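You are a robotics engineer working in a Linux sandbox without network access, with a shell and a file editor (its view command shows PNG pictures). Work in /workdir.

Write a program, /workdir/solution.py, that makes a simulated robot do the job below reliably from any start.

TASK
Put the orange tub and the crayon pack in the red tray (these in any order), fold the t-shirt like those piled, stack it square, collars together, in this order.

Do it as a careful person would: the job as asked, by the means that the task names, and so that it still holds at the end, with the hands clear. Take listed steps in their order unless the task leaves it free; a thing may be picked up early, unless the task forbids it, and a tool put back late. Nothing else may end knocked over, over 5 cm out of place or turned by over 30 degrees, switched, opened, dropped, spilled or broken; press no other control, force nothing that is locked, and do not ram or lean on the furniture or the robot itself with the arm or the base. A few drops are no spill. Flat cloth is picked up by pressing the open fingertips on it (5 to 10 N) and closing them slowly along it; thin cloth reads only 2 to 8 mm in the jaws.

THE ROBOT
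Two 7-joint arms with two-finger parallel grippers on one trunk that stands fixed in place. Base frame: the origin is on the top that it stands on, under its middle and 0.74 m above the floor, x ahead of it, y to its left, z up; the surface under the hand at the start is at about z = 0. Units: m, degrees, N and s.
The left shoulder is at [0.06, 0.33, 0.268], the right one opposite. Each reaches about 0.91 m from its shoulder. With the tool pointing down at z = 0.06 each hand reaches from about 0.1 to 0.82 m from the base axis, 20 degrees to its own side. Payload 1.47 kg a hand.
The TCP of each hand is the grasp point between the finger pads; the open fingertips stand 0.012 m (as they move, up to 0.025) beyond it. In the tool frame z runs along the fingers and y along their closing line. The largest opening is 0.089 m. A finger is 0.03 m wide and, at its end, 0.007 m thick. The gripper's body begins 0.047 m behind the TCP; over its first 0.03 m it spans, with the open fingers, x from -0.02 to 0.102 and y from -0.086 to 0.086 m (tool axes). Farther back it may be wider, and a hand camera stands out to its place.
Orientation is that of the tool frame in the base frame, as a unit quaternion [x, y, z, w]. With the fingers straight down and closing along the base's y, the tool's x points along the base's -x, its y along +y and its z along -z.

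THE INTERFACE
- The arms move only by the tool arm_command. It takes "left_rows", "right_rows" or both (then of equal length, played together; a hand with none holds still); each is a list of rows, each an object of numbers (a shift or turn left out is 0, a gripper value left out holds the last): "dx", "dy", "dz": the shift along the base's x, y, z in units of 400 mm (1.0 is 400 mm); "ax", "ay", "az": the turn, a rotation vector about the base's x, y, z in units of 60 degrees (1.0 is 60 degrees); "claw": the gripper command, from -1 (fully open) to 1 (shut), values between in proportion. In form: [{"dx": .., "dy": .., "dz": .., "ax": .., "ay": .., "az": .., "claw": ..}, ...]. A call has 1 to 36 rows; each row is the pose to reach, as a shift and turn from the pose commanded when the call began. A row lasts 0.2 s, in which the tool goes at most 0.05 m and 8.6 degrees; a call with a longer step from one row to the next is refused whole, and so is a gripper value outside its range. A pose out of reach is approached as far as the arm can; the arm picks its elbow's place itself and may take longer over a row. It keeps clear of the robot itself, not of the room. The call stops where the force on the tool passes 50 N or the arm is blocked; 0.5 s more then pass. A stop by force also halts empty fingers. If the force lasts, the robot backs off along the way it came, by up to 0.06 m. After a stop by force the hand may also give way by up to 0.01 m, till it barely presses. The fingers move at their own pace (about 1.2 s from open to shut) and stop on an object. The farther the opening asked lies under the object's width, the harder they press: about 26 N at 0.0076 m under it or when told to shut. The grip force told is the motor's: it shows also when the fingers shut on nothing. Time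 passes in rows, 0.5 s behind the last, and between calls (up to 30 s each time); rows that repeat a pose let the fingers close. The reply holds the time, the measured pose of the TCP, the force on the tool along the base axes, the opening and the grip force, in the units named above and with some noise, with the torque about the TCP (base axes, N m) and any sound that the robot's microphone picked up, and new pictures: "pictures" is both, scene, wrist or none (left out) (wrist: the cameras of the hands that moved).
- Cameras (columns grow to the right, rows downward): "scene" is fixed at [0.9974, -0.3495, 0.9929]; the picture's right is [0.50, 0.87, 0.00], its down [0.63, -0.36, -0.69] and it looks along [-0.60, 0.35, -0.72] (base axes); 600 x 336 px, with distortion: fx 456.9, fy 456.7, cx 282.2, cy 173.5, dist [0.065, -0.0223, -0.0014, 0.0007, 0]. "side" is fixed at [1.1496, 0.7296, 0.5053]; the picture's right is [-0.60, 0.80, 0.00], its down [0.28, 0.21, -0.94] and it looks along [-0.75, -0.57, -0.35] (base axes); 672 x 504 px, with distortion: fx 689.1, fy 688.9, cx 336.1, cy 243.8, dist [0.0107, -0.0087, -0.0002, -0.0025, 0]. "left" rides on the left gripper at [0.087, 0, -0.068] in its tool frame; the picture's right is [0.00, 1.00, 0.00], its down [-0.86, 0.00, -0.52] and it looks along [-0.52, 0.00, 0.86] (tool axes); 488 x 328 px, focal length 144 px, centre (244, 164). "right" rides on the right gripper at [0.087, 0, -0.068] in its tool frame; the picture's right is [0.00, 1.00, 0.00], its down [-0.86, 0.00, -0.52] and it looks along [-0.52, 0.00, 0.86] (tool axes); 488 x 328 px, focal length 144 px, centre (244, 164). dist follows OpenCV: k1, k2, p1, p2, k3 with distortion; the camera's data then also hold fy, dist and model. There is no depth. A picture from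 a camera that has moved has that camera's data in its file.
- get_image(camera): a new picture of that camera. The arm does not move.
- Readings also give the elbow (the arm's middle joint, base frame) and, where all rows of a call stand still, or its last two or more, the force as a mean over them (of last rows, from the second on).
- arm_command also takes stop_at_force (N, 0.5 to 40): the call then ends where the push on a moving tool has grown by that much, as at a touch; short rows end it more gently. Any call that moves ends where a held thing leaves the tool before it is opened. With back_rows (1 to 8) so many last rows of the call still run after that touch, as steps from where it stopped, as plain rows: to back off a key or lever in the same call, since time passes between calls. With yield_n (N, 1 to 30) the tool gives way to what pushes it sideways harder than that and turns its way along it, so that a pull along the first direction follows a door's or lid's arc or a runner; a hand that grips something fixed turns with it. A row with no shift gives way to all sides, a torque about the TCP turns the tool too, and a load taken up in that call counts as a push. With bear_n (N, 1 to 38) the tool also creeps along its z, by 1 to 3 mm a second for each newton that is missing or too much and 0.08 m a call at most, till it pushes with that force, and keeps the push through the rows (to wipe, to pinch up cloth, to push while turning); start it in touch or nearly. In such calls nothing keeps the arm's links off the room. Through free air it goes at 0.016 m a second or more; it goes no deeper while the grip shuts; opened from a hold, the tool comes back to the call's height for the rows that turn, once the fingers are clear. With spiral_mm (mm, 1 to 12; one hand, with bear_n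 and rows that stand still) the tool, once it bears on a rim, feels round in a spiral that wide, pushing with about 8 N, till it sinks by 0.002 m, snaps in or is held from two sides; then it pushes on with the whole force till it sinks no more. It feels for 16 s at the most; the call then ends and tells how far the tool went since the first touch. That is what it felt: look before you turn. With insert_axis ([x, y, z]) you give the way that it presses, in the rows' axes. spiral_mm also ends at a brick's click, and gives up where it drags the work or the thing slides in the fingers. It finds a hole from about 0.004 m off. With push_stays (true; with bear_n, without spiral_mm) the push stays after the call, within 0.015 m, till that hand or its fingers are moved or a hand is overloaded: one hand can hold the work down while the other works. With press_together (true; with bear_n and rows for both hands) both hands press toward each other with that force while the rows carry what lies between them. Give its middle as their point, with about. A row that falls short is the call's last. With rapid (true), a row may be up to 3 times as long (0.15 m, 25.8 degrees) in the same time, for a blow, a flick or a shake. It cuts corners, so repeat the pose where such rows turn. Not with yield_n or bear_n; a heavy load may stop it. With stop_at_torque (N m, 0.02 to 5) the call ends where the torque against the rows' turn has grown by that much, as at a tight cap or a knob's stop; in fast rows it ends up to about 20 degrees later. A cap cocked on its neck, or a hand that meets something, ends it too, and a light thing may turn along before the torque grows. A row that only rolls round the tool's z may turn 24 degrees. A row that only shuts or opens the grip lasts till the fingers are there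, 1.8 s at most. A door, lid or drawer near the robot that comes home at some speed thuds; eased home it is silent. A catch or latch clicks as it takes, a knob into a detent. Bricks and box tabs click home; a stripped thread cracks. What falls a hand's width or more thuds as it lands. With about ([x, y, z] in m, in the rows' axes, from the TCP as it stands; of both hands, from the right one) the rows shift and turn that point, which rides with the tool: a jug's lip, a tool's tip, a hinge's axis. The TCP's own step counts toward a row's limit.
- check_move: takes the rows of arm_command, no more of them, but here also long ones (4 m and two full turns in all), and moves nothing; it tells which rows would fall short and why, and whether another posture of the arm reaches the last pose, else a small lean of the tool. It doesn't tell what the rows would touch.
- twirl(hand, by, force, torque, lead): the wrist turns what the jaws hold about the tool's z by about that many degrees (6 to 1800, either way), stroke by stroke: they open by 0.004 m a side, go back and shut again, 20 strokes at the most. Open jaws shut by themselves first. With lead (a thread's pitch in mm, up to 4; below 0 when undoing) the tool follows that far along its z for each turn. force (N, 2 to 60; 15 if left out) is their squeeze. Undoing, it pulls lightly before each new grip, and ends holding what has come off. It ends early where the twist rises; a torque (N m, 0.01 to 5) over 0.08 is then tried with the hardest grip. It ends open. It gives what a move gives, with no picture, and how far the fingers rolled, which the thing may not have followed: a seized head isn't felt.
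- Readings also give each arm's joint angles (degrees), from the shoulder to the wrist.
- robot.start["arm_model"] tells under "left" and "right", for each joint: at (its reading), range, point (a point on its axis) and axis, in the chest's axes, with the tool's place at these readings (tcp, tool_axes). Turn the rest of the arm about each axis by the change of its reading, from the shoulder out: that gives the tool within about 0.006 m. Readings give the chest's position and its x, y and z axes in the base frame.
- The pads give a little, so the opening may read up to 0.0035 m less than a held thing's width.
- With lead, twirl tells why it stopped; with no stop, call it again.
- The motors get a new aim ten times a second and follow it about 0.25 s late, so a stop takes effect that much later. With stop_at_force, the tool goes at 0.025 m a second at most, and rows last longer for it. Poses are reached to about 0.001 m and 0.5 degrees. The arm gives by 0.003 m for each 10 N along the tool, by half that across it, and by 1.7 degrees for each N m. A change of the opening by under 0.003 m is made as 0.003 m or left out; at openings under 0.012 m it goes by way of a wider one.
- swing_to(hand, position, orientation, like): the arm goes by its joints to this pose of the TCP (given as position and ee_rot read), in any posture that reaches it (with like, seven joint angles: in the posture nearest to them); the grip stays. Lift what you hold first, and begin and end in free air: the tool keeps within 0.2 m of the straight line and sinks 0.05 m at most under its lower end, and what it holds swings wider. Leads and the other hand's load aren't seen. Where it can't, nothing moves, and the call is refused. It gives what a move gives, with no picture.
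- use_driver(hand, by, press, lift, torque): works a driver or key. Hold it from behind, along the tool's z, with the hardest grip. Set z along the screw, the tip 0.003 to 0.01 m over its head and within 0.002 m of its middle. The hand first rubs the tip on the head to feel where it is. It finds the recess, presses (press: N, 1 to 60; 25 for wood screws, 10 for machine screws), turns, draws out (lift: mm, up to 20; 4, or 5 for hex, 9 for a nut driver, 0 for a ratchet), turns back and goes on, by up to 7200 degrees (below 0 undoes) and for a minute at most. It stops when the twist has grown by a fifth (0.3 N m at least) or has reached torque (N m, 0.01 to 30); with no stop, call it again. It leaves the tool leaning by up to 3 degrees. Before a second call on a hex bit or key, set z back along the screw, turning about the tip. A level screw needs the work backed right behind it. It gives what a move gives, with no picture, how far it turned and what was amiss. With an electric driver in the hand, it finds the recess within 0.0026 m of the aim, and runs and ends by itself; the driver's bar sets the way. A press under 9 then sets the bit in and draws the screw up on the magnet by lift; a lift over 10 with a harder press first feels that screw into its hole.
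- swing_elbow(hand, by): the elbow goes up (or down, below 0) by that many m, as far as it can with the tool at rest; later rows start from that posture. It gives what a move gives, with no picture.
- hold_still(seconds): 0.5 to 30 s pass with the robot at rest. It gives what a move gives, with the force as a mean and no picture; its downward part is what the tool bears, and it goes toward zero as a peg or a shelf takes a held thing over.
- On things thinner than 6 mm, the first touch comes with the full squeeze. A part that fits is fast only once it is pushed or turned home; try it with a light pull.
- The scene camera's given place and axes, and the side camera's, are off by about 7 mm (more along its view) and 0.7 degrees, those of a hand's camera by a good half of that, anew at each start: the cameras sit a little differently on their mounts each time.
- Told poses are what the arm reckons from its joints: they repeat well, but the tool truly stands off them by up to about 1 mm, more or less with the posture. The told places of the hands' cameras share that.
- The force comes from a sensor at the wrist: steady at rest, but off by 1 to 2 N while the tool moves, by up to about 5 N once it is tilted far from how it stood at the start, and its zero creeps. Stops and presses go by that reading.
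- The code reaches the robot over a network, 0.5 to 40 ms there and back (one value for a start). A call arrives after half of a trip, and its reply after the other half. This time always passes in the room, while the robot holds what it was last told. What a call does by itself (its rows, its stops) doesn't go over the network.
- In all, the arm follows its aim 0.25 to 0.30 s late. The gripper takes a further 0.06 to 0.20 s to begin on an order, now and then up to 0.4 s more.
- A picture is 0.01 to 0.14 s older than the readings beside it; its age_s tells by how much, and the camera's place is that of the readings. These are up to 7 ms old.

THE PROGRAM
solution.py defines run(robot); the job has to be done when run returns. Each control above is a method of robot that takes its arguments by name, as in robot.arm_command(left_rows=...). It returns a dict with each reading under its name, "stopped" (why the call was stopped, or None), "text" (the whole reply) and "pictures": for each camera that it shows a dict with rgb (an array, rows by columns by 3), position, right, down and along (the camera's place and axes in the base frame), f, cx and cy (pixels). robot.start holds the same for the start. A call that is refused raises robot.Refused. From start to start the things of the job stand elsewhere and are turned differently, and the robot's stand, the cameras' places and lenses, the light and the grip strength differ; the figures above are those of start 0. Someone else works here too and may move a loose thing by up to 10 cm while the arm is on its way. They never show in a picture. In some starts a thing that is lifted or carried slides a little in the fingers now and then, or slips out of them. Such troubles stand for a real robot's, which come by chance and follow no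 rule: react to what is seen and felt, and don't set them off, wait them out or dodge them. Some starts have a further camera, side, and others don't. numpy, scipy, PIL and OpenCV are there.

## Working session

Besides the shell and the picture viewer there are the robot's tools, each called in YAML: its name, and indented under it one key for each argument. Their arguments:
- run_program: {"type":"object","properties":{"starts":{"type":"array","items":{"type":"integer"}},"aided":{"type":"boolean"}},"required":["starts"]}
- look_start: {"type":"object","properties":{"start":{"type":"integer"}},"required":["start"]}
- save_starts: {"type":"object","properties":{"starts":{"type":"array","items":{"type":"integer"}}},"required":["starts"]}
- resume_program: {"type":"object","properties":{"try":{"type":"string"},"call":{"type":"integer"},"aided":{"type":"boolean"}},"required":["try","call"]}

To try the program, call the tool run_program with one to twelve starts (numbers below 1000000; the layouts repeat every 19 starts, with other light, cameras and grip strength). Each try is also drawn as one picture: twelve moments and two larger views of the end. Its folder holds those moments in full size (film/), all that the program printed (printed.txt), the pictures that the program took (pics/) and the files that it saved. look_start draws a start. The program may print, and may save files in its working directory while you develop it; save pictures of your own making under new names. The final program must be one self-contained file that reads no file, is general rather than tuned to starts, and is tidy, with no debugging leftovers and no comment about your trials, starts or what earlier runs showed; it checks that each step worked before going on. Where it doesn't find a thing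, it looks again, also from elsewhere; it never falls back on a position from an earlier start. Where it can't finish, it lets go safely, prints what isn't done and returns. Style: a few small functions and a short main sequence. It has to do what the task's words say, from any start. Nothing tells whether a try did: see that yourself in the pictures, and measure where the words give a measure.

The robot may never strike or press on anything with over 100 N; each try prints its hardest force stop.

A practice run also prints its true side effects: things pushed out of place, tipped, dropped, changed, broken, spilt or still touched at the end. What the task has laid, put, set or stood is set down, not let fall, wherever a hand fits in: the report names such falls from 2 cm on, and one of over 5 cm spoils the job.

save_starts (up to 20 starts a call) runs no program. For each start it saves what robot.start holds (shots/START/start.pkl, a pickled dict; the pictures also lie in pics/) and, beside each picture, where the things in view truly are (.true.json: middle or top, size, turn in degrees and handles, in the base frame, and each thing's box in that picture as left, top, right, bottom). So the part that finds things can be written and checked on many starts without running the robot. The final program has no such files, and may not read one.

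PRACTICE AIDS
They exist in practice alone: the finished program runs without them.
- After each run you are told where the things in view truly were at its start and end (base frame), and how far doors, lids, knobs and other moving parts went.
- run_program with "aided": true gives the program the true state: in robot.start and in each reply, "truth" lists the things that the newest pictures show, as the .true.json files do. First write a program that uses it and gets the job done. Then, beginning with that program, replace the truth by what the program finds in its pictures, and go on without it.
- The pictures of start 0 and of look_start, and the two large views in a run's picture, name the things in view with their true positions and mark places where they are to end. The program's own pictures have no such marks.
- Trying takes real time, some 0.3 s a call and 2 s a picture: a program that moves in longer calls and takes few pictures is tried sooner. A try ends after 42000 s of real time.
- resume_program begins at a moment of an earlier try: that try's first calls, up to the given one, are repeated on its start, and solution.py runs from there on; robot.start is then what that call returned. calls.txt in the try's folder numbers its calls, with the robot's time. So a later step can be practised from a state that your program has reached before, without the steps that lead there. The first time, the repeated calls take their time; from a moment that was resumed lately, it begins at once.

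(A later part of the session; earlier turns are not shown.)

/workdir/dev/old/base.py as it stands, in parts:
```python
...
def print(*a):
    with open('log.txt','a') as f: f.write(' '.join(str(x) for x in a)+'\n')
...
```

View /workdir/out/a.png

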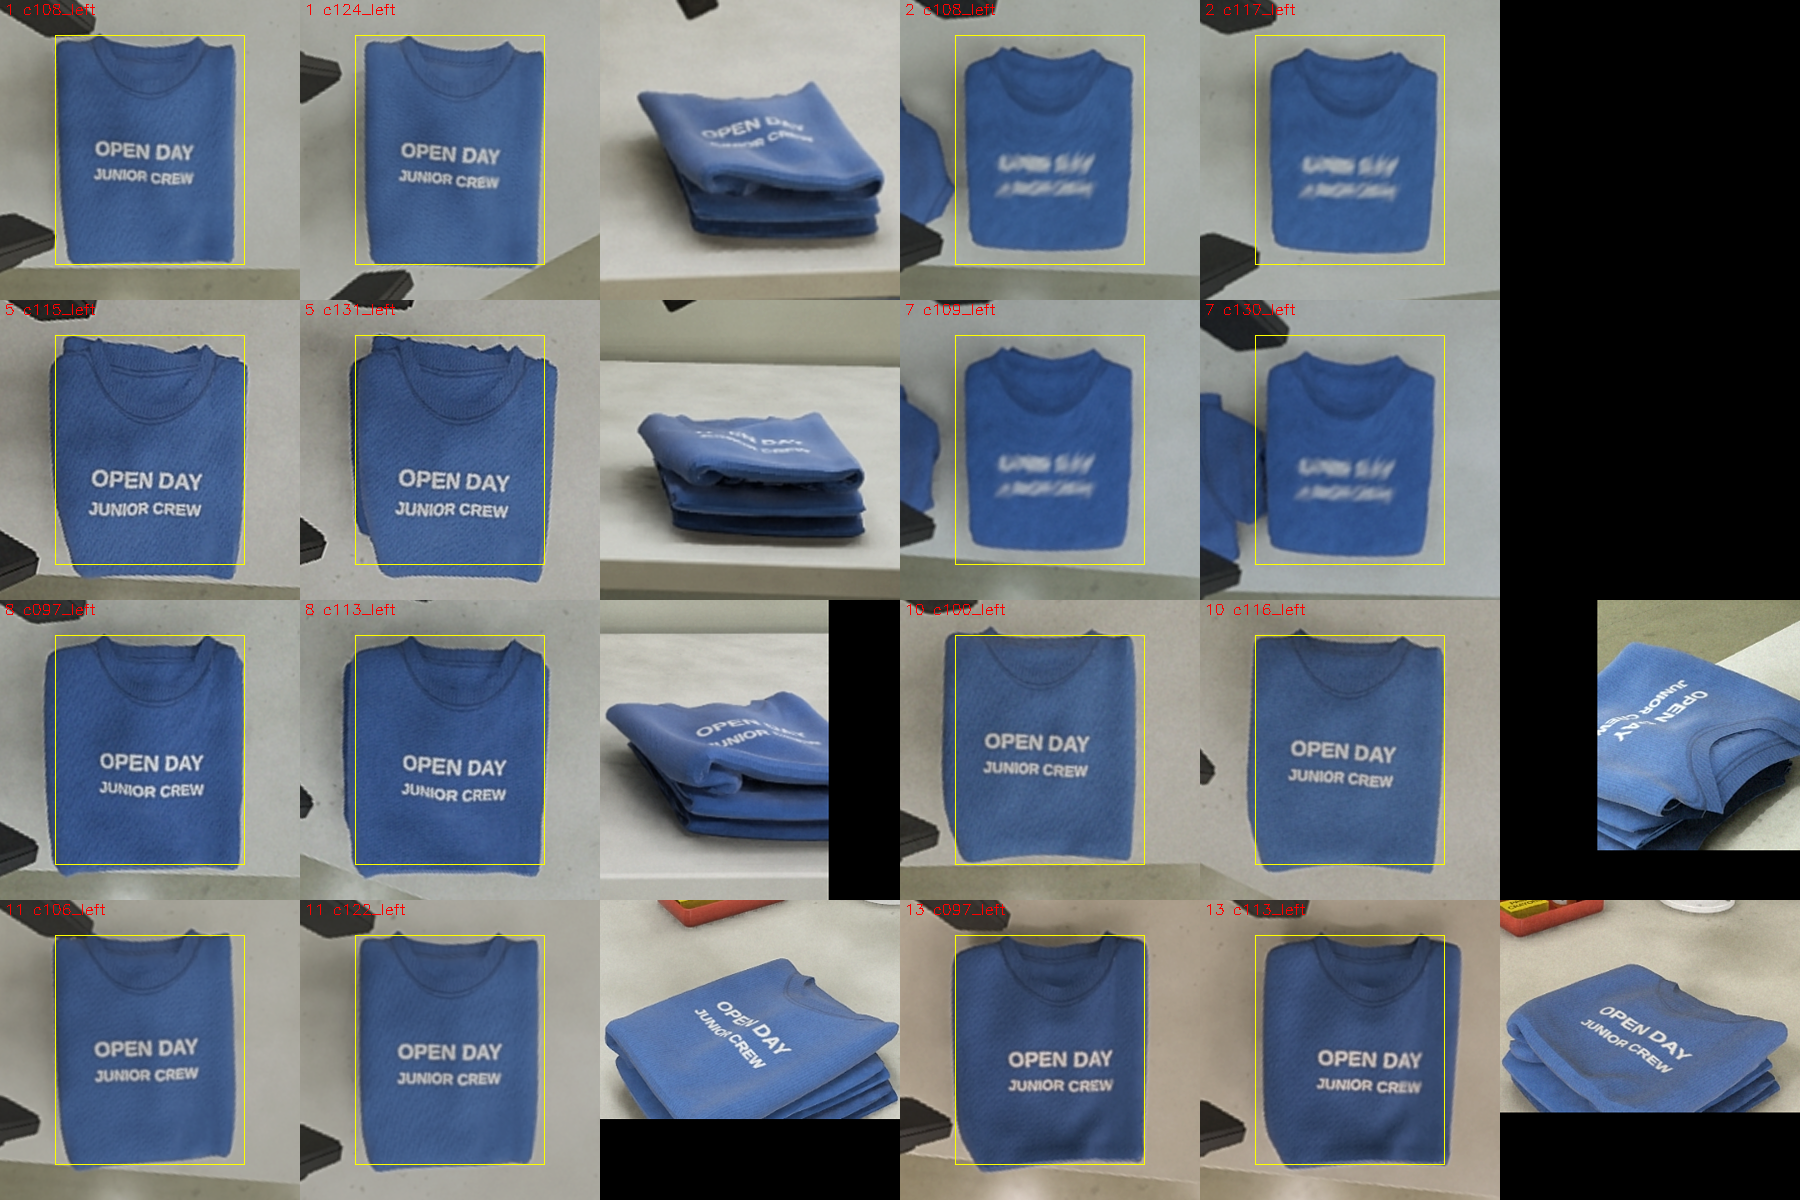

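```bash
cd /workdir && sed -n 44,170p runs/018_start5/log.txt | cut -c1-260
```

```text
[30] t=43.0 5s R uv[-0.537, -0.047] z0.2503 F[0.3, 0.2, 0.5] op0.0888 g0.2  
[31] t=46.3 8s L uv[-0.01, 0.149] z0.3756 F[0.2, 0.4, 0.1] op0.0888 g0.1 eL[-0.24, 0.45] q[22, 4, -10, 86, -5, 99, 146] 
[32] t=47.3 2s L uv[-0.009, 0.149] z0.3753 F[0.2, 0.1, 0.4] op0.0888 g0.0 eL[-0.24, 0.45] q[22, 3, -10, 87, -5, 98, 146] 
[33] get_image left
SEE open_shirt [-0.0001, 0.2292] 134.6 [0.5238, 0.4545]
[34] t=50.3 7s L uv[0.15, 0.227] z0.1269 F[-0.3, -0.1, 0.4] op0.0888 g0.1 eL[-0.17, 0.44] q[-9, 14, -1, 116, 0, 49, 33] 
[35] t=53.3 9s R uv[-0.149, 0.229] z0.127 F[-0.1, -0.5, 0.0] op0.0283 g0.0  
[36] get_image right
moved False
[37] t=54.8 3s L uv[0.15, 0.226] z0.0416 F[0.2, 0.4, 0.1] op0.0281 g0.1 R uv[-0.15, 0.228] z0.0415 F[-0.1, -0.3, 0.4] op0.0283 g0.1 eL[-0.14, 0.41] q[-9, 23, -2, 119, 1, 37, 32] 
[38] t=56.5 39s L uv[0.151, 0.226] z0.0279 F[0.3, 0.5, 2.2] op0.0281 g0.0 R uv[-0.15, 0.228] z0.0276 F[0.1, -0.3, 2.2] op0.0283 g0.7 eL[-0.13, 0.41] q[-9, 25, -1, 119, 1, 35, 32] 
[39] t=57.3 28s L uv[0.151, 0.226] z0.0277 F[-0.4, 0.3, 4.4] op0.0281 g0.0 R uv[-0.15, 0.229] z0.0273 F[-0.8, -1.1, 5.3] op0.0283 g0.1 eL[-0.13, 0.41] q[-9, 25, -1, 118, 1, 35, 32] 
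[40] t=63.0 275s L uv[0.151, 0.226] z0.0277 F[-0.2, 0.2, 7.3] op0.0053 g3.2 R uv[-0.149, 0.229] z0.0269 F[0.2, -0.6, 7.5] op0.0043 g9.5 eL[-0.13, 0.41] q[-9, 25, -1, 118, 1, 35, 31] 
[41] t=65.0 81s L uv[0.149, 0.227] z0.0629 F[-0.3, 0.0, 0.3] op0.0053 g3.4 R uv[-0.152, 0.228] z0.0626 F[0.0, -0.4, 0.0] op0.0043 g9.0 eL[-0.15, 0.42] q[-8, 21, -2, 118, 1, 40, 32] 
[42] t=70.4 189s L uv[-0.186, 0.164] z0.3355 F[-0.3, -0.4, -0.3] op0.0053 g3.1 R uv[-0.494, 0.164] z0.335 F[0.5, 0.6, 0.2] op0.0043 g9.1 eL[-0.33, 0.57] q[10, -24, 15, 122, 6, 81, 69] 
[43] t=73.5 131s L uv[-0.186, -0.028] z0.0354 F[-0.5, 0.1, 0.3] op0.0053 g3.3 R uv[-0.495, -0.028] z0.0369 F[0.2, 0.2, -0.1] op0.0043 g8.9 eL[-0.2, 0.33] q[18, 31, 18, 110, -15, 40, 91] 
[44] t=74.7 40s L uv[-0.186, -0.028] z0.0356 F[0.3, 0.6, 0.3] op0.0199 g0.0 R uv[-0.495, -0.028] z0.0368 F[-0.3, -0.3, -0.1] op0.0197 g0.1 eL[-0.2, 0.33] q[18, 31, 18, 110, -15, 40, 91] 
[45] t=76.0 28s L uv[-0.186, -0.028] z0.0977 F[0.6, 0.7, 0.5] op0.0199 g0.1 R uv[-0.494, -0.028] z0.0968 F[-0.4, -0.2, 0.2] op0.0197 g0.1 eL[-0.21, 0.36] q[17, 24, 20, 108, -11, 48, 88] 
[46] t=76.9 4s L uv[-0.186, -0.028] z0.1394 F[0.3, 0.6, 0.6] op0.0199 g0.0 R uv[-0.494, -0.028] z0.1392 F[0.2, 0.1, -0.1] op0.0197 g0.1 eL[-0.22, 0.37] q[16, 21, 21, 106, -9, 54, 87] 
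[47] t=80.0 9s L uv[0.12, 0.219] z0.2201 F[0.1, 0.4, 0.5] op0.0199 g0.1 eL[-0.21, 0.47] q[-7, 4, 0, 113, 0, 62, 11] 
[48] t=83.2 8s R uv[-0.34, 0.015] z0.307 F[0.0, -0.4, -0.5] op0.0888 g0.1  
[49] get_image right
SEE halved_shirt [-0.34, 0.0687] 135.0 [0.4452, 0.2138]
[50] t=84.8 6s L uv[0.12, 0.219] z0.2203 F[-0.2, 0.2, 0.4] op0.0199 g0.0 R uv[-0.34, 0.015] z0.3069 F[-0.1, -0.5, -0.5] op0.0888 g0.1 eL[-0.21, 0.47] q[-7, 4, 0, 113, 0, 62, 11] 
[51] t=87.0 7s R uv[-0.537, -0.047] z0.2501 F[0.1, -0.2, 0.2] op0.0888 g0.1  
[52] t=88.6 7s L uv[0.26, 0.205] z0.207 F[-0.1, -0.2, 0.2] op0.0199 g0.2 eL[-0.15, 0.48] q[-45, 16, 34, 113, -40, 30, 51] 
[53] t=90.1 5s L uv[0.26, 0.205] z0.2085 F[-0.1, 0.3, 0.6] op0.0888 g0.1 eL[-0.15, 0.48] q[-45, 16, 34, 112, -39, 30, 50] 
[54] get_image left
SEE folded_shirt [0.3836, 0.1838] 145.1 [0.1871, 0.2276]
[55] t=90.9 2s L uv[0.26, 0.205] z0.2086 F[-0.1, 0.1, 0.5] op0.0888 g0.0 R uv[-0.536, -0.047] z0.2502 F[0.1, -0.1, 0.0] op0.0888 g0.1 eL[-0.15, 0.48] q[-45, 16, 34, 112, -39, 30, 50] 
[56] t=91.7 2s R uv[-0.536, -0.048] z0.2504 F[-0.1, -0.2, 0.6] op0.0888 g0.1  
[57] t=92.7 3s L uv[0.314, 0.199] z0.2074 F[-0.2, 0.5, 1.1] op0.0888 g0.1 eL[-0.12, 0.46] q[-33, 23, 20, 101, -33, 31, 43] 
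[58] t=93.7 4s L uv[0.314, 0.199] z0.2074 F[-0.2, 0.5, 0.8] op0.0888 g0.0 eL[-0.12, 0.46] q[-33, 23, 20, 101, -33, 31, 43] 
[59] get_image left
SEE folded_shirt [0.3806, 0.1832] 144.9 [0.1872, 0.2262]
[60] t=95.2 5s L uv[0.375, 0.185] z0.0856 F[-0.1, 0.2, 0.4] op0.0797 g0.1 eL[-0.03, 0.45] q[-35, 48, 22, 80, -29, 33, 19] 
[61] t=97.0 7s L uv[0.376, 0.185] z0.0624 F[-0.2, 0.3, 0.6] op0.0797 g0.1 eL[-0.02, 0.45] q[-34, 50, 21, 80, -30, 31, 19] stopped in row 4 (left hand): the force on the tool changed by as much as was asked; the commanded pose now lies on the row's line
[62] t=98.0 8s L uv[0.377, 0.185] z0.0592 F[-1.4, -0.4, 3.0] op0.0799 g0.9 eL[-0.02, 0.45] q[-34, 51, 21, 80, -30, 30, 19] 
[63] t=102.6 37s L uv[-0.008, 0.103] z0.0582 F[0.9, 2.3, 4.4] op0.0799 g1.5 eL[-0.19, 0.42] q[-3, 13, 11, 137, -52, 11, 68] 
[64] t=103.8 11s L uv[-0.009, 0.103] z0.1221 F[0.1, 0.1, 0.0] op0.0797 g0.0 eL[-0.23, 0.46] q[-8, 3, 20, 140, -28, 18, 47] 
[65] t=104.7 3s L uv[-0.009, 0.103] z0.1409 F[0.1, 0.2, 0.3] op0.0797 g0.0 R uv[-0.536, -0.048] z0.2504 F[-0.1, -0.3, 0.2] op0.0888 g0.1 eL[-0.24, 0.47] q[-8, 0, 21, 139, -23, 21, 43] 
[66] t=105.4 2s R uv[-0.536, -0.047] z0.2501 F[0.0, -0.3, 0.0] op0.0888 g0.0  
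[67] t=107.0 5s L uv[-0.075, 0.115] z0.2078 F[0.2, 0.2, 0.3] op0.0797 g0.0 eL[-0.31, 0.51] q[-4, -13, 31, 139, -29, 41, 82] 
[68] t=107.9 5s L uv[-0.075, 0.115] z0.2077 F[0.2, 0.0, 0.8] op0.0888 g0.0 eL[-0.31, 0.51] q[-4, -13, 31, 139, -29, 41, 82] 
[69] get_image left
SEE folded_shirt [0.031, 0.1058] 161.9 [0.1866, 0.2263]
[70] t=109.3 4s L uv[0.027, 0.108] z0.0842 F[-0.1, 0.6, 0.2] op0.0797 g0.0 eL[-0.19, 0.43] q[-10, 12, 18, 134, -45, 19, 68] 
[71] t=111.1 9s L uv[0.027, 0.108] z0.0619 F[0.1, 0.3, 0.1] op0.0797 g0.0 eL[-0.18, 0.42] q[-8, 15, 15, 133, -51, 17, 74] stopped in row 4 (left hand): the force on the tool changed by as much as was asked; the commanded pose now lies on the row's line
[72] t=112.1 6s L uv[0.026, 0.108] z0.0584 F[0.4, 0.0, 4.1] op0.0799 g1.1 eL[-0.18, 0.42] q[-7, 16, 14, 133, -53, 16, 75] 
[73] t=113.5 9s L uv[-0.008, 0.104] z0.0585 F[1.1, 1.0, 4.2] op0.0799 g0.5 eL[-0.18, 0.43] q[-16, 15, 21, 139, -50, 5, 46] 
[74] t=114.6 8s L uv[-0.008, 0.104] z0.1224 F[0.2, 0.4, 0.5] op0.0797 g0.1 eL[-0.23, 0.46] q[-33, 3, 44, 142, -15, 13, 17] 
[75] t=115.4 4s L uv[-0.008, 0.104] z0.1396 F[0.0, 0.5, 0.2] op0.0797 g0.0 R uv[-0.536, -0.047] z0.2501 F[0.1, -0.6, 0.0] op0.0888 g0.1 eL[-0.25, 0.47] q[-33, 0, 45, 142, -5, 15, 10] 
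[76] t=116.2 2s R uv[-0.536, -0.047] z0.25 F[0.0, -0.4, 0.2] op0.0888 g0.1  
[77] t=118.4 5s L uv[-0.075, 0.115] z0.2078 F[0.2, 0.3, 0.5] op0.0797 g0.0 eL[-0.31, 0.51] q[-4, -13, 30, 139, -29, 41, 82] 
[78] t=119.3 2s L uv[-0.075, 0.115] z0.2077 F[0.3, 0.4, 0.4] op0.0888 g0.0 eL[-0.31, 0.51] q[-4, -13, 30, 139, -29, 41, 82] 
[79] get_image left
SEE folded_shirt [0.0005, 0.1003] 141.8 [0.1866, 0.2254]
[80] t=120.7 2s L uv[-0.004, 0.102] z0.0847 F[0.0, 0.1, 0.5] op0.0797 g0.1 eL[-0.2, 0.44] q[-8, 10, 20, 136, -48, 20, 74] 
[81] t=122.6 6s L uv[-0.005, 0.102] z0.0613 F[0.2, 0.2, 0.1] op0.0797 g0.2 eL[-0.19, 0.42] q[-6, 14, 17, 135, -54, 18, 80] stopped in row 4 (left hand): the force on the tool changed by as much as was asked; the commanded pose now lies on the row's line
[82] t=123.5 7s L uv[-0.004, 0.102] z0.0582 F[-0.9, -0.1, 3.9] op0.0799 g1.3 eL[-0.19, 0.42] q[-6, 14, 17, 135, -54, 18, 80] 
[83] t=124.3 5s L uv[-0.007, 0.102] z0.058 F[0.7, 0.3, 4.5] op0.0799 g0.8 eL[-0.19, 0.42] q[-7, 14, 17, 136, -56, 15, 75] 
[84] t=125.5 6s L uv[-0.009, 0.103] z0.1216 F[0.4, 0.0, 0.2] op0.0797 g0.1 eL[-0.23, 0.46] q[-12, 3, 25, 139, -32, 20, 54] 
[85] t=126.2 2s L uv[-0.009, 0.104] z0.1399 F[0.5, 0.0, 0.2] op0.0797 g0.0 R uv[-0.536, -0.047] z0.25 F[-0.1, -0.4, -0.1] op0.0888 g0.0 eL[-0.24, 0.47] q[-12, 0, 26, 139, -26, 22, 49] 
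[86] t=127.0 1s R uv[-0.536, -0.047] z0.25 F[-0.1, -0.4, 0.2] op0.0888 g0.0  
[87] t=128.4 6s L uv[-0.075, 0.115] z0.2081 F[0.4, 0.3, 0.6] op0.0797 g0.0 eL[-0.32, 0.51] q[-7, -14, 34, 139, -28, 41, 81] 
[88] t=129.4 3s L uv[-0.075, 0.114] z0.2076 F[0.2, 0.5, 0.3] op0.0888 g0.0 eL[-0.32, 0.5] q[-8, -14, 34, 139, -28, 41, 82] 
[89] get_image left
SEE folded_shirt [-0.0043, 0.1024] 137.7 [0.1868, 0.2257]
WORK [0.5401, 0.2318] 137.6681 0.0423
[90] t=130.2 2s L uv[-0.075, 0.114] z0.2076 F[0.0, 0.4, 0.2] op0.0888 g0.0 R uv[-0.536, -0.047] z0.2501 F[-0.3, -0.2, 0.1] op0.0888 g0.1 eL[-0.32, 0.5] q[-8, -14, 34, 139, -28, 41, 82] 
[91] t=132.3 5s L uv[0.12, 0.22] z0.2204 F[0.1, 0.5, 0.5] op0.0888 g0.1 eL[-0.21, 0.47] q[-6, 4, -1, 112, 0, 62, 11] 
[92] t=134.7 3s R uv[-0.34, 0.015] z0.3063 F[-0.2, -0.4, -0.3] op0.0888 g0.0  
[93] get_image right
SEE halved_shirt [-0.3385, 0.0678] 134.7 [0.4473, 0.2152]
[94] t=136.5 3s L uv[-0.258, 0.147] z0.1296 F[0.5, 0.1, 0.5] op0.0888 g0.0 eL[-0.36, 0.55] q[0, -25, 44, 156, 32, 33, -26] 
[95] t=141.7 14s R uv[-0.259, -0.021] z0.1307 F[-0.1, -0.1, 0.0] op0.0425 g0.2  
[96] get_image right
moved False
[97] t=143.2 19s L uv[-0.257, 0.147] z0.0463 F[0.3, 0.3, 0.5] op0.042 g0.1 R uv[-0.258, -0.021] z0.045 F[0.0, -0.4, -0.3] op0.0425 g0.1 eL[-0.29, 0.47] q[-11, -3, 56, 160, 17, 10, -16] 
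[98] t=144.3 26s L uv[-0.257, 0.147] z0.0305 F[0.6, 0.1, 2.6] op0.042 g0.4 R uv[-0.258, -0.021] z0.0316 F[-0.3, -0.6, 1.5] op0.0425 g0.0 eL[-0.25, 0.45] q[-15, 3, 54, 160, -13, 6, 6] 
[99] t=145.1 25s L uv[-0.258, 0.146] z0.0293 F[-1.3, 0.9, 9.8] op0.0427 g2.0 R uv[-0.259, -0.021] z0.0307 F[0.5, -0.8, 4.1] op0.0425 g1.0 eL[-0.25, 0.45] q[-14, 4, 52, 159, -15, 6, 7] 
[100] t=147.7 94s L uv[-0.258, 0.146] z0.0306 F[-0.8, 2.2, 9.0] op0.0067 g17.9 R uv[-0.257, -0.02] z0.0315 F[-0.4, -0.7, 6.7] op0.0067 g18.6 eL[-0.25, 0.45] q[-15, 3, 54, 160, -12, 5, 5] 
[101] t=148.8 39s L uv[-0.258, 0.149] z0.0692 F[0.2, 0.4, 0.0] op0.0067 g18.2 R uv[-0.26, -0.021] z0.0665 F[-0.6, 0.0, -0.8] op0.0067 g17.4 eL[-0.33, 0.49] q[-9, -12, 58, 159, 32, 18, -26] 
[102] t=153.8 162s L uv[0.077, 0.191] z0.415 F[2.0, -1.2, 0.0] op0.0067 g17.6 R uv[0.065, 0.018] z0.4052 F[-1.7, 1.3, 0.7] op0.006 g16.0 eL[-0.26, 0.49] q[-15, -5, 7, 94, 9, 83, -50] 
[103] get_image scene
[104] get_image side
[105] t=157.2 144s L uv[-0.093, 0.183] z0.2056 F[2.7, -2.1, -0.1] op0.0067 g18.2 R uv[-0.086, 0.007] z0.2041 F[-2.3, 2.0, -0.4] op0.0053 g28.0 eL[-0.35, 0.55] q[-6, -26, 18, 147, 19, 48, -42] 
[106] get_image scene
[107] get_image side
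[108] t=159.0 86s L uv[0.052, 0.19] z0.0904 F[1.9, -1.3, 0.5] op0.0067 g18.3 R uv[0.049, 0.015] z0.0873 F[-2.0, 1.1, 0.8] op0.0048 g28.0 eL[-0.21, 0.46] q[-13, 6, 11, 137, 15, 28, -58] 
[109] t=160.2 51s L uv[0.052, 0.192] z0.0891 F[0.5, 0.5, 0.4] op0.0276 g0.0 R uv[0.048, 0.014] z0.0861 F[0.6, -0.5, 0.9] op0.0281 g0.0 eL[-0.21, 0.46] q[-13, 6, 11, 138, 15, 28, -58] 
[110] t=161.5 44s L uv[0.051, 0.191] z0.15 F[0.2, 0.6, 0.0] op0.0276 g0.1 R uv[0.049, 0.014] z0.1493 F[-0.2, -0.3, 0.2] op0.0281 g0.0 eL[-0.24, 0.48] q[-14, -1, 10, 135, 14, 38, -56] 
[111] t=162.3 9s L uv[0.051, 0.191] z0.1499 F[0.3, 0.4, -0.1] op0.0276 g0.1 R uv[0.049, 0.014] z0.1488 F[0.0, -0.4, 0.5] op0.0281 g0.0 eL[-0.24, 0.48] q[-14, -1, 10, 135, 14, 38, -56] 
[112] t=166.0 14s R uv[-0.537, -0.047] z0.2496 F[-0.5, -0.2, 0.2] op0.0888 g0.0  
[113] t=169.5 9s L uv[-0.074, 0.118] z0.2075 F[-0.4, 0.0, 0.5] op0.0276 g0.0 eL[-0.31, 0.51] q[-4, -14, 31, 139, -29, 41, 81] 
[114] t=171.0 4s L uv[-0.074, 0.117] z0.2074 F[0.5, 0.3, 0.5] op0.0888 g0.1 eL[-0.31, 0.51] q[-4, -14, 31, 140, -29, 41, 82] 
[115] get_image left
SEE folded_shirt [-0.0063, 0.0951] 139.6 [0.1951, 0.2436]
TRUTH {'name': 'blue t-shirt', 'centre': [0.543, 0.223, 0.055], 'corners': [[0.399, 0.242, 0.041], [0.564, 0.108, 0.062], [0.67, 0.211, 0.059], [0.526, 0.349, 0.063]], 'top_z': 0.079, 'own_corners': [[0.448, 0.293, 0.043], [0.493, 0.305, 0.043], [0.498, 0.199,
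edges [0.0991, 0.1264, 0.0951, 0.1122] size [0.1941, 0.2387]
[116] get_image scene
[117] get_image side
[118] t=171.9 2s L uv[-0.074, 0.117] z0.2073 F[0.3, 0.5, 0.4] op0.0888 g0.1 R uv[-0.536, -0.047] z0.2504 F[-0.5, 0.1, 0.3] op0.0888 g0.0 eL[-0.31, 0.51] q[-4, -14, 31, 140, -29, 41, 82] 
[119] t=172.7 2s R uv[-0.536, -0.048] z0.2494 F[-0.7, -0.2, 0.2] op0.0888 g0.0  
[120] t=173.4 1s L uv[-0.075, 0.115] z0.2075 F[-0.2, 0.2, 0.4] op0.0888 g0.0 eL[-0.31, 0.51] q[-4, -13, 31, 139, -29, 41, 82] 
[121] t=174.4 2s L uv[-0.075, 0.115] z0.2075 F[-0.1, 0.2, 0.2] op0.0888 g0.0 eL[-0.31, 0.51] q[-4, -13, 31, 139, -29, 41, 82] 
[122] get_image left
SEE folded_shirt [-0.0064, 0.0949] 139.8 [0.1985, 0.248]
TRUTH {'name': 'blue t-shirt', 'centre': [0.543, 0.223, 0.055], 'corners': [[0.399, 0.242, 0.041], [0.564, 0.108, 0.062], [0.67, 0.211, 0.059], [0.526, 0.349, 0.063]], 'top_z': 0.079, 'own_corners': [[0.448, 0.293, 0.043], [0.493, 0.305, 0.043], [0.498, 0.199,
[123] t=176.2 5s L uv[-0.152, 0.083] z0.1399 F[0.1, -0.3, 0.4] op0.0888 g0.1 eL[-0.27, 0.44] q[44, 3, -3, 131, -38, 52, 116] 
[124] t=177.1 3s L uv[-0.152, 0.082] z0.0507 F[-0.1, 0.2, 0.8] op0.0888 g0.1 eL[-0.27, 0.38] q[44, 15, -4, 132, -46, 42, 127] 
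[125] t=184.3 178s L uv[0.275, 0.162] z0.0287 F[-3.7, -5.1, 13.5] op0.0907 g1.4 eL[-0.11, 0.35] q[0, 41, -12, 101, -38, 22, 82] 
[126] t=186.0 12s L uv[0.246, 0.16] z0.1398 F[0.5, -0.5, 0.5] op0.0888 g0.0 eL[-0.15, 0.39] q[2, 24, -10, 106, -34, 32, 75] 
[127] t=186.8 2s L uv[0.246, 0.16] z0.1394 F[0.2, -0.4, 1.0] op0.0888 g0.0 R uv[-0.536, -0.047] z0.2494 F[-0.5, 0.1, 0.0] op0.0888 g0.0 eL[-0.15, 0.39] q[2, 25, -10, 106, -34, 32, 75] 
[128] t=187.5 2s R uv[-0.536, -0.048] z0.2505 F[-0.3, -0.1, 0.2] op0.0888 g0.1  
[129] t=189.0 5s L uv[0.311, 0.198] z0.2078 F[0.1, 0.2, 1.0] op0.0888 g0.0 eL[-0.12, 0.46] q[-32, 22, 19, 102, -32, 31, 43] 
[130] t=189.9 3s L uv[0.311, 0.199] z0.2078 F[0.1, 0.4, 1.0] op0.0888 g0.1 eL[-0.12, 0.46] q[-32, 22, 19, 102, -32, 31, 43] 
[131] get_image left
SEE folded_shirt [0.3837, 0.1758] 146.1 [0.2067, 0.2499]
TRUTH {'name': 'blue t-shirt', 'centre': [0.763, 0.558, 0.055], 'corners': [[0.618, 0.562, 0.041], [0.796, 0.446, 0.061], [0.89, 0.56, 0.059], [0.734, 0.683, 0.051]], 'top_z': 0.079, 'own_corners': [[0.661, 0.618, 0.043], [0.704, 0.635, 0.043], [0.721, 0.53, 0
HOME [0.7551, 0.5612] 144.9208
```

```bash
cd /workdir && for d in runs/017_* runs/018_*; do echo "== $d"; grep -E "^\[[0-9]+\].* L uv\[0\.[12][0-9]*, [0-9.]*\] z0\.0[12]" $d/log.txt | grep -v " R uv" | cut -c1-140; done; python3 - <<'E'
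import pickle
s=pickle.load(open('/workdir/shots/0/start.pkl','rb'))
for h in ('left','right'):
    print(h,[ (j['range']) for j in s['arm_model'][h]['joints']] if 'joints' in s['arm_model'][h] else s['arm_model'][h])
E
grep -A12 "def behind" runs/017_start0/solution.py | head -20
```

```text
== runs/017_start0
== runs/017_start1
[104] t=173.2 194s L uv[0.284, 0.187] z0.0222 F[-0.1, -0.4, -0.2] op0.0883 g0.1 eL[-0.04, 0.48] q[-42, 44, 25, 104, -72, 12, 56] 
== runs/017_start13
[103] t=153.9 295s L uv[0.255, 0.107] z0.0211 F[-1.0, -1.2, 0.0] op0.0884 g0.7 eL[-0.09, 0.35] q[-3, 43, -1, 95, -48, 27, 87] 
== runs/017_start3
[100] t=151.7 198s L uv[0.282, 0.192] z0.0225 F[-1.2, 0.0, 2.6] op0.0896 g1.2 eL[-0.07, 0.42] q[-22, 39, 3, 107, -57, 5, 60] 
== runs/017_start4
[99] t=159.8 204s L uv[0.278, 0.117] z0.0213 F[-0.1, 0.1, -0.2] op0.0883 g0.0 eL[-0.1, 0.33] q[2, 47, -9, 89, -35, 32, 87] 
== runs/017_start6
[98] t=159.8 222s L uv[0.22, 0.2] z0.0205 F[0.7, -0.6, -0.5] op0.0886 g0.2 eL[-0.12, 0.37] q[-1, 34, -6, 111, -50, 29, 104] 
== runs/017_start7
[105] t=165.4 161s L uv[0.255, 0.123] z0.0207 F[0.8, -0.2, 0.7] op0.0889 g0.0 eL[-0.09, 0.37] q[-6, 41, 0, 99, -52, 23, 85] 
== runs/017_start9
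[97] t=159.4 201s L uv[0.281, 0.286] z0.0212 F[-0.4, -0.4, 1.6] op0.0887 g0.2 eL[-0.07, 0.46] q[-30, 34, 0, 116, -62, -1, 58] 
== runs/018_start1
[118] t=184.3 188s L uv[0.286, 0.186] z0.0214 F[-1.7, -0.3, 2.1] op0.0888 g0.3 eL[-0.05, 0.44] q[-29, 41, 10, 106, -56, 4, 47] 
== runs/018_start10
== runs/018_start11
== runs/018_start13
[107] t=159.7 198s L uv[0.257, 0.106] z0.0206 F[-0.5, -1.1, -0.1] op0.0889 g0.1 eL[-0.11, 0.33] q[4, 44, -10, 95, -37, 24, 81] 
== runs/018_start2
[111] t=176.3 114s L uv[0.242, 0.155] z0.0213 F[-0.1, 0.2, 0.1] op0.0888 g0.1 eL[-0.1, 0.37] q[-5, 37, -6, 108, -54, 13, 81] 
== runs/018_start5
[125] t=184.3 178s L uv[0.275, 0.162] z0.0287 F[-3.7, -5.1, 13.5] op0.0907 g1.4 eL[-0.11, 0.35] q[0, 41, -12, 101, -38, 22, 82] 
== runs/018_start7
[112] t=179.8 228s L uv[0.255, 0.124] z0.021 F[-0.4, -1.0, 3.9] op0.0889 g0.1 eL[-0.1, 0.36] q[-3, 41, -4, 100, -49, 21, 84] 
== runs/018_start8
left {'at': [60.41, -39.34, -45.34, 131.35, -27.28, 79.82, -152.38], 'range': [[-175.0, 175.0], [-116.0, 118.0], [-175.0, 175.0], [-3.0, 181.0], [-175.0, 175.0], [-95.0, 178.0], [-175.0, 175.0]], 'point': [[0.06, 0.33, 0.0], [0.06, 0.33, 0.0], [-0.0317, 0.4915, 0.2266], [0.0148, 0.4851, 0.25], [0.3409, 0.355, 0.2574], [0.3409, 0.355, 0.2574], [0.4083, 0.3198, 0.1605]], 'axis': [[0.0, 0.0, -1.0], [0.8696, 0.4938, 0.0], [0.313, -0.5512, -0.7734], [0.3396, 0.8254, -0.4509], [-0.8726, 0.4554, 0.1764], [0.4627, 0.8865, 0.0003], [-0.0005, 0.0, 1.0]], 'slides': [False, False, False, False, False, False, False], 'tcp': [0.4084, 0.3199, 0.0107], 'tool_axes': [[-1.0, -0.0009, -0.0005], [-0.0009, 1.0, 0.0], [0.0005, 0.0, -1.0]]}
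right {'at': [26.68, 10.34, 14.37, 102.16, -2.81, 67.84, -138.16], 'range': [[-175.0, 175.0], [-116.0, 118.0], [-175.0, 175.0], [-3.0, 181.0], [-175.0, 175.0], [-95.0, 178.0], [-175.0, 175.0]], 'point': [[0.06, -0.33, 0.0], [0.06, -0.33, 0.0], [0.107, -0.3064, 0.2883], [0.1459, -0.2723, 0.2791], [0.4063, -0.0439, 0.2216], [0.4063, -0.0439, 0.2216], [0.463, 0.0068, 0.1246]], 'axis': [[0.0, 0.0, 1.0], [-0.4489, 0.8936, 0.0], [0.1604, 0.0806, 0.9838], [-0.653, 0.7561, 0.0445], [0.6898, 0.618, -0.3772], [-0.6675, 0.7446, -0.0008], [0.0005, -0.0006, -1.0]], 'slides': [False, False, False, False, False, False, False], 'tcp': [0.4631, 0.0067, -0.0252], 'tool_axes': [[-1.0, -0.0006, -0.0005], [-0.0006, 1.0, -0.0006], [0.0005, -0.0006, -1.0]]}
```

```bash
cd /workdir && for d in runs/017_* runs/018_*; do echo "== $d $(grep -E '^\[[0-9]+\] t=[0-9.]+ [0-9]{3}s L' $d/log.txt | grep -v ' R uv' | tail -1| cut -c1-140)"; done; ls runs/018_start5/film; tail -3 runs/018_start5/calls.txt | cut -c1-200
```

```text
== runs/017_start0 [105] t=160.2 179s L uv[0.311, 0.245] z0.0205 F[0.1, -0.5, 0.9] op0.0888 g0.1 eL[-0.08, 0.4] q[-14, 39, -6, 105, -50, 14, 78] 
== runs/017_start1 [104] t=173.2 194s L uv[0.284, 0.187] z0.0222 F[-0.1, -0.4, -0.2] op0.0883 g0.1 eL[-0.04, 0.48] q[-42, 44, 25, 104, -72, 12, 56] 
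== runs/017_start13 [103] t=153.9 295s L uv[0.255, 0.107] z0.0211 F[-1.0, -1.2, 0.0] op0.0884 g0.7 eL[-0.09, 0.35] q[-3, 43, -1, 95, -48, 27, 87] 
== runs/017_start3 [100] t=151.7 198s L uv[0.282, 0.192] z0.0225 F[-1.2, 0.0, 2.6] op0.0896 g1.2 eL[-0.07, 0.42] q[-22, 39, 3, 107, -57, 5, 60] 
== runs/017_start4 [99] t=159.8 204s L uv[0.278, 0.117] z0.0213 F[-0.1, 0.1, -0.2] op0.0883 g0.0 eL[-0.1, 0.33] q[2, 47, -9, 89, -35, 32, 87] 
== runs/017_start6 [98] t=159.8 222s L uv[0.22, 0.2] z0.0205 F[0.7, -0.6, -0.5] op0.0886 g0.2 eL[-0.12, 0.37] q[-1, 34, -6, 111, -50, 29, 104] 
== runs/017_start7 [105] t=165.4 161s L uv[0.255, 0.123] z0.0207 F[0.8, -0.2, 0.7] op0.0889 g0.0 eL[-0.09, 0.37] q[-6, 41, 0, 99, -52, 23, 85] 
== runs/017_start9 [97] t=159.4 201s L uv[0.281, 0.286] z0.0212 F[-0.4, -0.4, 1.6] op0.0887 g0.2 eL[-0.07, 0.46] q[-30, 34, 0, 116, -62, -1, 58] 
== runs/018_start1 [118] t=184.3 188s L uv[0.286, 0.186] z0.0214 F[-1.7, -0.3, 2.1] op0.0888 g0.3 eL[-0.05, 0.44] q[-29, 41, 10, 106, -56, 4, 47] 
== runs/018_start10 [110] t=171.8 193s L uv[0.305, 0.116] z0.0201 F[0.2, -0.3, 0.4] op0.0888 g0.1 eL[-0.06, 0.35] q[-9, 54, 7, 75, -47, 47, 97] 
== runs/018_start11 [116] t=166.7 191s L uv[0.302, 0.208] z0.0235 F[-1.7, -1.8, 4.2] op0.0892 g2.7 eL[-0.08, 0.39] q[-9, 40, -9, 105, -43, 11, 68] 
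== runs/018_start13 [107] t=159.7 198s L uv[0.257, 0.106] z0.0206 F[-0.5, -1.1, -0.1] op0.0889 g0.1 eL[-0.11, 0.33] q[4, 44, -10, 95, -37, 24, 81] 
== runs/018_start2 [111] t=176.3 114s L uv[0.242, 0.155] z0.0213 F[-0.1, 0.2, 0.1] op0.0888 g0.1 eL[-0.1, 0.37] q[-5, 37, -6, 108, -54, 13, 81] 
== runs/018_start5 [125] t=184.3 178s L uv[0.275, 0.162] z0.0287 F[-3.7, -5.1, 13.5] op0.0907 g1.4 eL[-0.11, 0.35] q[0, 41, -12, 101, -38, 22, 82] 
== runs/018_start7 [112] t=179.8 228s L uv[0.255, 0.124] z0.021 F[-0.4, -1.0, 3.9] op0.0889 g0.1 eL[-0.1, 0.36] q[-3, 41, -4, 100, -49, 21, 84] 
== runs/018_start8 [107] t=159.4 211s L uv[0.302, 0.091] z0.0318 F[-4.2, -4.6, 14.4] op0.0914 g2.2 eL[-0.08, 0.33] q[-1, 53, -2, 75, -37, 42, 88] 
00_0s.png
01_17s.png
02_29s.png
03_46s.png
04_70s.png
05_83s.png
06_103s.png
07_115s.png
08_137s.png
09_154s.png
10_166s.png
11_190s.png
129 189.0 s swing_to
130 189.9 s arm_command
131 189.9 s get_image
```

```bash
cd /workdir && grep -A14 "def slide_pile" runs/017_start0/solution.py; for d in runs/017_* runs/018_*; do echo "== $d $(grep -c 'stopped in row' $d/log.txt)"; awk '/SEE halved/{f=1} /WORK/{f=0} f' $d/log.txt | grep -E "SEE folded|z0\.05[0-9]* " | cut -c1-110 | tail -n +2 | head -4; done; cat tools/mock.py | head -60
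```

```text
== runs/017_start0 4
== runs/017_start1 4
== runs/017_start13 4
== runs/017_start3 4
== runs/017_start4 4
== runs/017_start6 4
== runs/017_start7 4
== runs/017_start9 4
== runs/018_start1 4
SEE folded_shirt [0.3788, 0.1345] 106.3 [0.1728, 0.2091]
[64] t=104.8 7s L uv[0.375, 0.137] z0.058 F[-0.1, -0.2, 2.8] op0.08 g0.8 eL[-0.04, 0.39] q[-19, 53, 6, 73, -12
[65] t=109.4 24s L uv[-0.009, 0.1] z0.0569 F[1.5, 1.7, 4.3] op0.0805 g1.6 eL[-0.24, 0.38] q[38, 17, -21, 131, 
SEE folded_shirt [0.013, 0.1111] 141.4 [0.1726, 0.2098]
== runs/018_start10 3
SEE folded_shirt [0.3998, 0.1625] 161.1 [0.1799, 0.2179]
[67] t=100.8 4s L uv[0.396, 0.164] z0.0589 F[0.6, 0.4, 3.4] op0.08 g0.8 eL[-0.03, 0.4] q[-20, 54, 4, 71, -7, 3
[68] t=105.8 26s L uv[-0.007, 0.103] z0.0584 F[1.2, 1.9, 3.4] op0.0804 g1.4 eL[-0.21, 0.42] q[10, 13, -1, 142,
SEE folded_shirt [-0.002, 0.098] 134.7 [0.18, 0.2175]
== runs/018_start11 4
SEE folded_shirt [0.408, 0.2044] 132.9 [0.1774, 0.2142]
[62] t=89.9 5s L uv[0.404, 0.206] z0.0584 F[-0.7, -0.4, 3.3] op0.0804 g1.2 eL[-0.01, 0.45] q[-35, 54, 20, 74, 
[63] t=94.9 27s L uv[-0.008, 0.101] z0.0572 F[0.4, 1.0, 4.3] op0.0804 g1.8 eL[-0.2, 0.41] q[4, 14, 6, 135, -50
SEE folded_shirt [0.0163, 0.1059] 151.5 [0.1767, 0.2143]
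== runs/018_start13 3
SEE folded_shirt [0.3628, 0.1172] 140.8 [0.1786, 0.2153]
[63] t=90.7 7s L uv[0.359, 0.119] z0.0588 F[0.5, -0.7, 3.5] op0.0803 g0.6 eL[-0.05, 0.38] q[-15, 52, 4, 75, -1
[64] t=95.0 26s L uv[-0.007, 0.102] z0.0583 F[1.7, 0.6, 4.3] op0.0803 g0.3 eL[-0.23, 0.4] q[29, 14, -18, 139, 
SEE folded_shirt [0.0072, 0.0998] 140.6 [0.1783, 0.2162]
== runs/018_start2 4
SEE folded_shirt [0.3482, 0.1445] 129.5 [0.1803, 0.2171]
[62] t=94.7 6s L uv[0.345, 0.147] z0.0573 F[-1.9, -0.4, 3.1] op0.0804 g0.9 eL[-0.03, 0.43] q[-29, 49, 19, 83, 
[63] t=98.9 26s L uv[-0.008, 0.101] z0.0567 F[1.7, 1.6, 3.8] op0.0804 g0.9 eL[-0.2, 0.41] q[6, 14, 5, 135, -51
SEE folded_shirt [0.0216, 0.1074] 152.7 [0.1796, 0.2175]
== runs/018_start5 5
SEE folded_shirt [0.3806, 0.1832] 144.9 [0.1872, 0.2262]
[62] t=98.0 8s L uv[0.377, 0.185] z0.0592 F[-1.4, -0.4, 3.0] op0.0799 g0.9 eL[-0.02, 0.45] q[-34, 51, 21, 80, 
[63] t=102.6 37s L uv[-0.008, 0.103] z0.0582 F[0.9, 2.3, 4.4] op0.0799 g1.5 eL[-0.19, 0.42] q[-3, 13, 11, 137,
SEE folded_shirt [0.031, 0.1058] 161.9 [0.1866, 0.2263]
== runs/018_start7 4
SEE folded_shirt [0.3616, 0.1254] 136.1 [0.1806, 0.2179]
[63] t=95.4 5s L uv[0.358, 0.127] z0.0582 F[0.0, -0.5, 2.8] op0.0806 g0.8 eL[-0.04, 0.39] q[-18, 51, 7, 76, -1
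[64] t=99.8 29s L uv[-0.009, 0.102] z0.0577 F[2.0, 0.7, 3.8] op0.0806 g1.1 eL[-0.22, 0.4] q[25, 14, -14, 138, 
SEE folded_shirt [0.0187, 0.1022] 147.7 [0.1807, 0.2181]
== runs/018_start8 3
SEE folded_shirt [0.4013, 0.1309] 154.9 [0.183, 0.2205]
[63] t=93.9 5s L uv[0.397, 0.132] z0.0592 F[-0.9, 0.5, 2.6] op0.0794 g0.7 eL[-0.03, 0.38] q[-19, 58, 6, 63, -1
[64] t=98.7 30s L uv[-0.007, 0.103] z0.058 F[1.5, 1.7, 4.0] op0.0801 g0.4 eL[-0.21, 0.41] q[16, 13, -7, 141, -
SEE folded_shirt [0.0016, 0.0998] 136.2 [0.1825, 0.2214]
# runs solution.py on a kinematic stand-in to catch Python errors and too long rows
import sys,os,glob,pickle,tempfile; sys.path.insert(0,'/workdir/tools'); from geo import loadpic
G={}; exec(open('/workdir/solution.py').read(),G); import numpy as np; from scipy.spatial.transform import Rotation as R
os.chdir(tempfile.mkdtemp())
def pic(n):
    c=loadpic(f'/workdir/runs/017_start0/{n}.png'); return {k:np.array(v) if isinstance(v,list) else v for k,v in c.items()}
PICS=['c045_left','c075_right','c075_right','c061_left','c061_left','c071_left','c075_right','c075_right','c099_left','c099_left','c112_left']
class M:
    class Refused(Exception): pass
    def __init__(s): s.start=pickle.load(open('/workdir/shots/0/start.pkl','rb')); s.r=dict(s.start); s.r['stopped']=None; s.n=0
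    def arm_command(s,**k):
        s.n+=1; s.r=dict(s.r)
        for h in ('left','right'):
            p0,q0=np.array(s.r[h+'_position']),R.from_quat(s.r[h+'_ee_rot']); p,q=p0,q0
            for r in k.get(h+'_rows',[]):
                p1=p0+0.4*np.array([r['dx'],r['dy'],r['dz']]); q1=R.from_rotvec(60*np.array([r['ax'],r['ay'],r['az']]),degrees=True)*q0
                assert np.linalg.norm(p1-p)<=0.05 and np.degrees((q1*q.inv()).magnitude())<=8.6; p,q=p1,q1
                if 'claw' in r: s.r[h+'_opening']=max(0.006,(1-r['claw'])/2*0.089)
            if 'stop_at_force' in k and h+'_rows' in k: p[2]=max(p[2],0.061)
            s.r[h+'_position'],s.r[h+'_ee_rot']=p.tolist(),q.as_quat().tolist()
        return s.r
    def swing_to(s,hand,position,orientation,like): s.r=dict(s.r); s.r[hand+'_position'],s.r[hand+'_ee_rot']=position,orientation; return s.r
    def get_image(s,camera): return {'pictures':{camera:pic(PICS.pop(0) if camera in('left','right') else 'c045_left')}}
G['fill_tray']=lambda a:None; G['has_moved']=lambda *a:False; m=M(); G['run'](m); print('calls',m.n,'pics left',len(PICS))
if os.path.exists('log.txt'): print(''.join(l for l in open('log.txt') if l[0]!='['))
```

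```bash
cd /workdir && ls runs/017_start0; grep -n -B2 -A16 "def slide\|def draw_pile" runs/017_start0/solution.py | head -60; for d in runs/017_*; do echo "== $d"; awk '/WORK/{exit} 1' $d/log.txt | grep -E "SEE folded|z0\.05[0-9]* " | grep -v " R uv"| cut -c1-100 | tail -4; done
```

```text
c005_left.json
c005_left.png
c008_right.json
c008_right.png
c010_right.json
c010_right.png
c012_right.json
c012_right.png
c020_right.json
c020_right.png
c022_right.json
c022_right.png
c024_right.json
c024_right.png
c027_right.json
c027_right.png
c029_right.json
c029_right.png
c031_right.json
c031_right.png
c039_right.json
c039_right.png
c045_left.json
c045_left.png
c061_left.json
c061_left.png
c071_left.json
c071_left.png
c075_right.json
c075_right.png
c085_scene.json
c085_scene.png
c086_side.json
c086_side.png
c088_scene.json
c088_scene.png
c089_side.json
c089_side.png
c091_scene.json
c091_scene.png
c092_side.json
c092_side.png
c099_left.json
c099_left.png
c100_scene.json
c100_scene.png
c101_side.json
c101_side.png
c106_scene.json
c106_scene.png
c107_side.json
c107_side.png
c112_left.json
c112_left.png
calls.txt
film
film.png
log.txt
pics
printed.txt
solution.py
531-    return c,sh.axis
532-
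533:def slide(arms,c0,a0,c1,a1,N):
534-    y=wrist_yaw('left',c0,200); top=0.03
535-    at=lambda c,a:tipped(c,top,y+a-a0,-22)
536-    arms.go({'left':up(at(c0,a0),0.06)},{'left':up(at(c0,a0),0.02)},opening=0.08)
537-    arms.move({'left':up(at(c0,a0),-0.02)},step=0.01,stop_at_force=2)
538-    arms.move({'left':arms.at['left']},rest=3,bear_n=N)
539-    p=at(c1,a1); p[2]=arms.at['left'][2]
540-    for q in np.linspace(arms.at['left'],p,P['seg']+1)[1:]:
541-        q[2]=arms.at['left'][2]; arms.move({'left':q},step=0.02,bear_n=N)
542-    p=up(arms.at['left'],0.06)
543-    if not arms.move({'left':p},step=0.02): arms.go({'left':p},step=0.03)
544-
545-def zlay(arms,sh,mid,v,c,a,P):
546-    TL={'left':-P['tl'],'right':P['tl']}; W=P['W']; V={'right':0.021,'left':P['vl']}
547-    pinch(arms,{h:leaning(h,sh.point(mid+W/2,v+V[h]),0.003,sh.axis,True,TL[h]) for h in HANDS},P['op2'])
548-    def lifted(b,z): return {h:leaning(h,sh.point(mid+W/2-b,v+V[h]),z,sh.axis,False,TL[h]) for h in HANDS}
549-    def at(x,z,shift=0,ten=P['ten']): return {h:leaning(h,c+x*heading(a-90)+(V[h]+P['v0']+(ten if h=='left' else -ten)/2)*heading(a),0.042+z,a,False,TL[h]+shift) for h in HANDS}
== runs/017_start0
[64] t=97.5 9s L uv[0.413, 0.258] z0.0581 F[-1.2, -0.6, 3.0] op0.0804 g0.2 eL[-0.01, 0.49] q[-46, 54
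[65] t=102.8 37s L uv[0.002, 0.099] z0.0531 F[3.8, 6.1, 25.1] op0.084 g11.6 eL[-0.19, 0.41] q[-1, 16
== runs/017_start1
[61] t=104.3 6s L uv[0.372, 0.138] z0.0586 F[-0.1, 0.1, 2.2] op0.08 g0.8 eL[-0.04, 0.39] q[-19, 52, 
[62] t=106.9 16s L uv[0.256, 0.122] z0.0544 F[1.6, 3.7, 14.1] op0.0812 g6.5 eL[-0.11, 0.37] q[-3, 37
[63] t=109.2 16s L uv[0.119, 0.109] z0.0535 F[6.7, 7.0, 21.0] op0.0821 g7.9 eL[-0.19, 0.36] q[19, 25
[64] t=111.2 14s L uv[-0.016, 0.098] z0.0529 F[6.9, 7.3, 24.9] op0.0833 g10.6 eL[-0.24, 0.38] q[40, 
== runs/017_start13
[62] t=91.4 9s L uv[0.356, 0.12] z0.059 F[-1.4, -0.9, 3.9] op0.0801 g0.4 eL[-0.05, 0.38] q[-16, 51, 
[63] t=95.8 36s L uv[0.005, 0.096] z0.0534 F[7.9, 6.6, 28.2] op0.0832 g11.3 eL[-0.23, 0.38] q[36, 17
== runs/017_start3
[58] t=90.9 17s L uv[0.259, 0.135] z0.0568 F[3.1, 3.7, 14.7] op0.0808 g6.1 eL[-0.1, 0.39] q[-9, 36, 
[59] t=93.1 15s L uv[0.119, 0.117] z0.0552 F[5.2, 4.8, 21.5] op0.0821 g8.2 eL[-0.18, 0.38] q[12, 23,
[60] t=95.5 17s L uv[-0.014, 0.099] z0.0546 F[7.0, 7.7, 25.8] op0.0821 g12.3 eL[-0.23, 0.39] q[33, 1
== runs/017_start4
[57] t=98.0 8s L uv[0.375, 0.15] z0.0583 F[-0.8, -0.6, 2.5] op0.08 g0.9 eL[-0.03, 0.41] q[-23, 52, 1
[58] t=101.2 16s L uv[0.197, 0.123] z0.0539 F[4.3, 4.9, 18.5] op0.0819 g7.8 eL[-0.11, 0.4] q[-12, 30
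[59] t=103.9 19s L uv[-0.013, 0.104] z0.053 F[5.6, 6.6, 22.5] op0.0829 g10.3 eL[-0.21, 0.41] q[18, 1
== runs/017_start6
[57] t=89.4 10s L uv[0.404, 0.266] z0.0569 F[-0.9, 0.6, 2.7] op0.0801 g0.8 eL[-0.01, 0.5] q[-47, 52,
[58] t=94.5 37s L uv[0.002, 0.099] z0.0517 F[3.4, 8.8, 25.2] op0.0843 g12.4 eL[-0.19, 0.41] q[0, 16,
== runs/017_start7
[57] t=88.3 9s L uv[0.356, 0.128] z0.0589 F[0.3, 0.2, 2.9] op0.0802 g0.4 eL[-0.04, 0.39] q[-19, 50, 
[58] t=92.6 31s L uv[0.003, 0.095] z0.0531 F[8.7, 7.0, 27.7] op0.0832 g10.7 eL[-0.23, 0.39] q[32, 17
== runs/017_start9
[56] t=96.1 12s L uv[0.377, 0.252] z0.0587 F[-1.3, -0.6, 2.8] op0.0805 g1.0 eL[-0.02, 0.51] q[-50, 5
[57] t=100.8 35s L uv[0.003, 0.095] z0.0533 F[5.1, 9.3, 28.5] op0.0841 g12.3 eL[-0.18, 0.41] q[-5, 1
```

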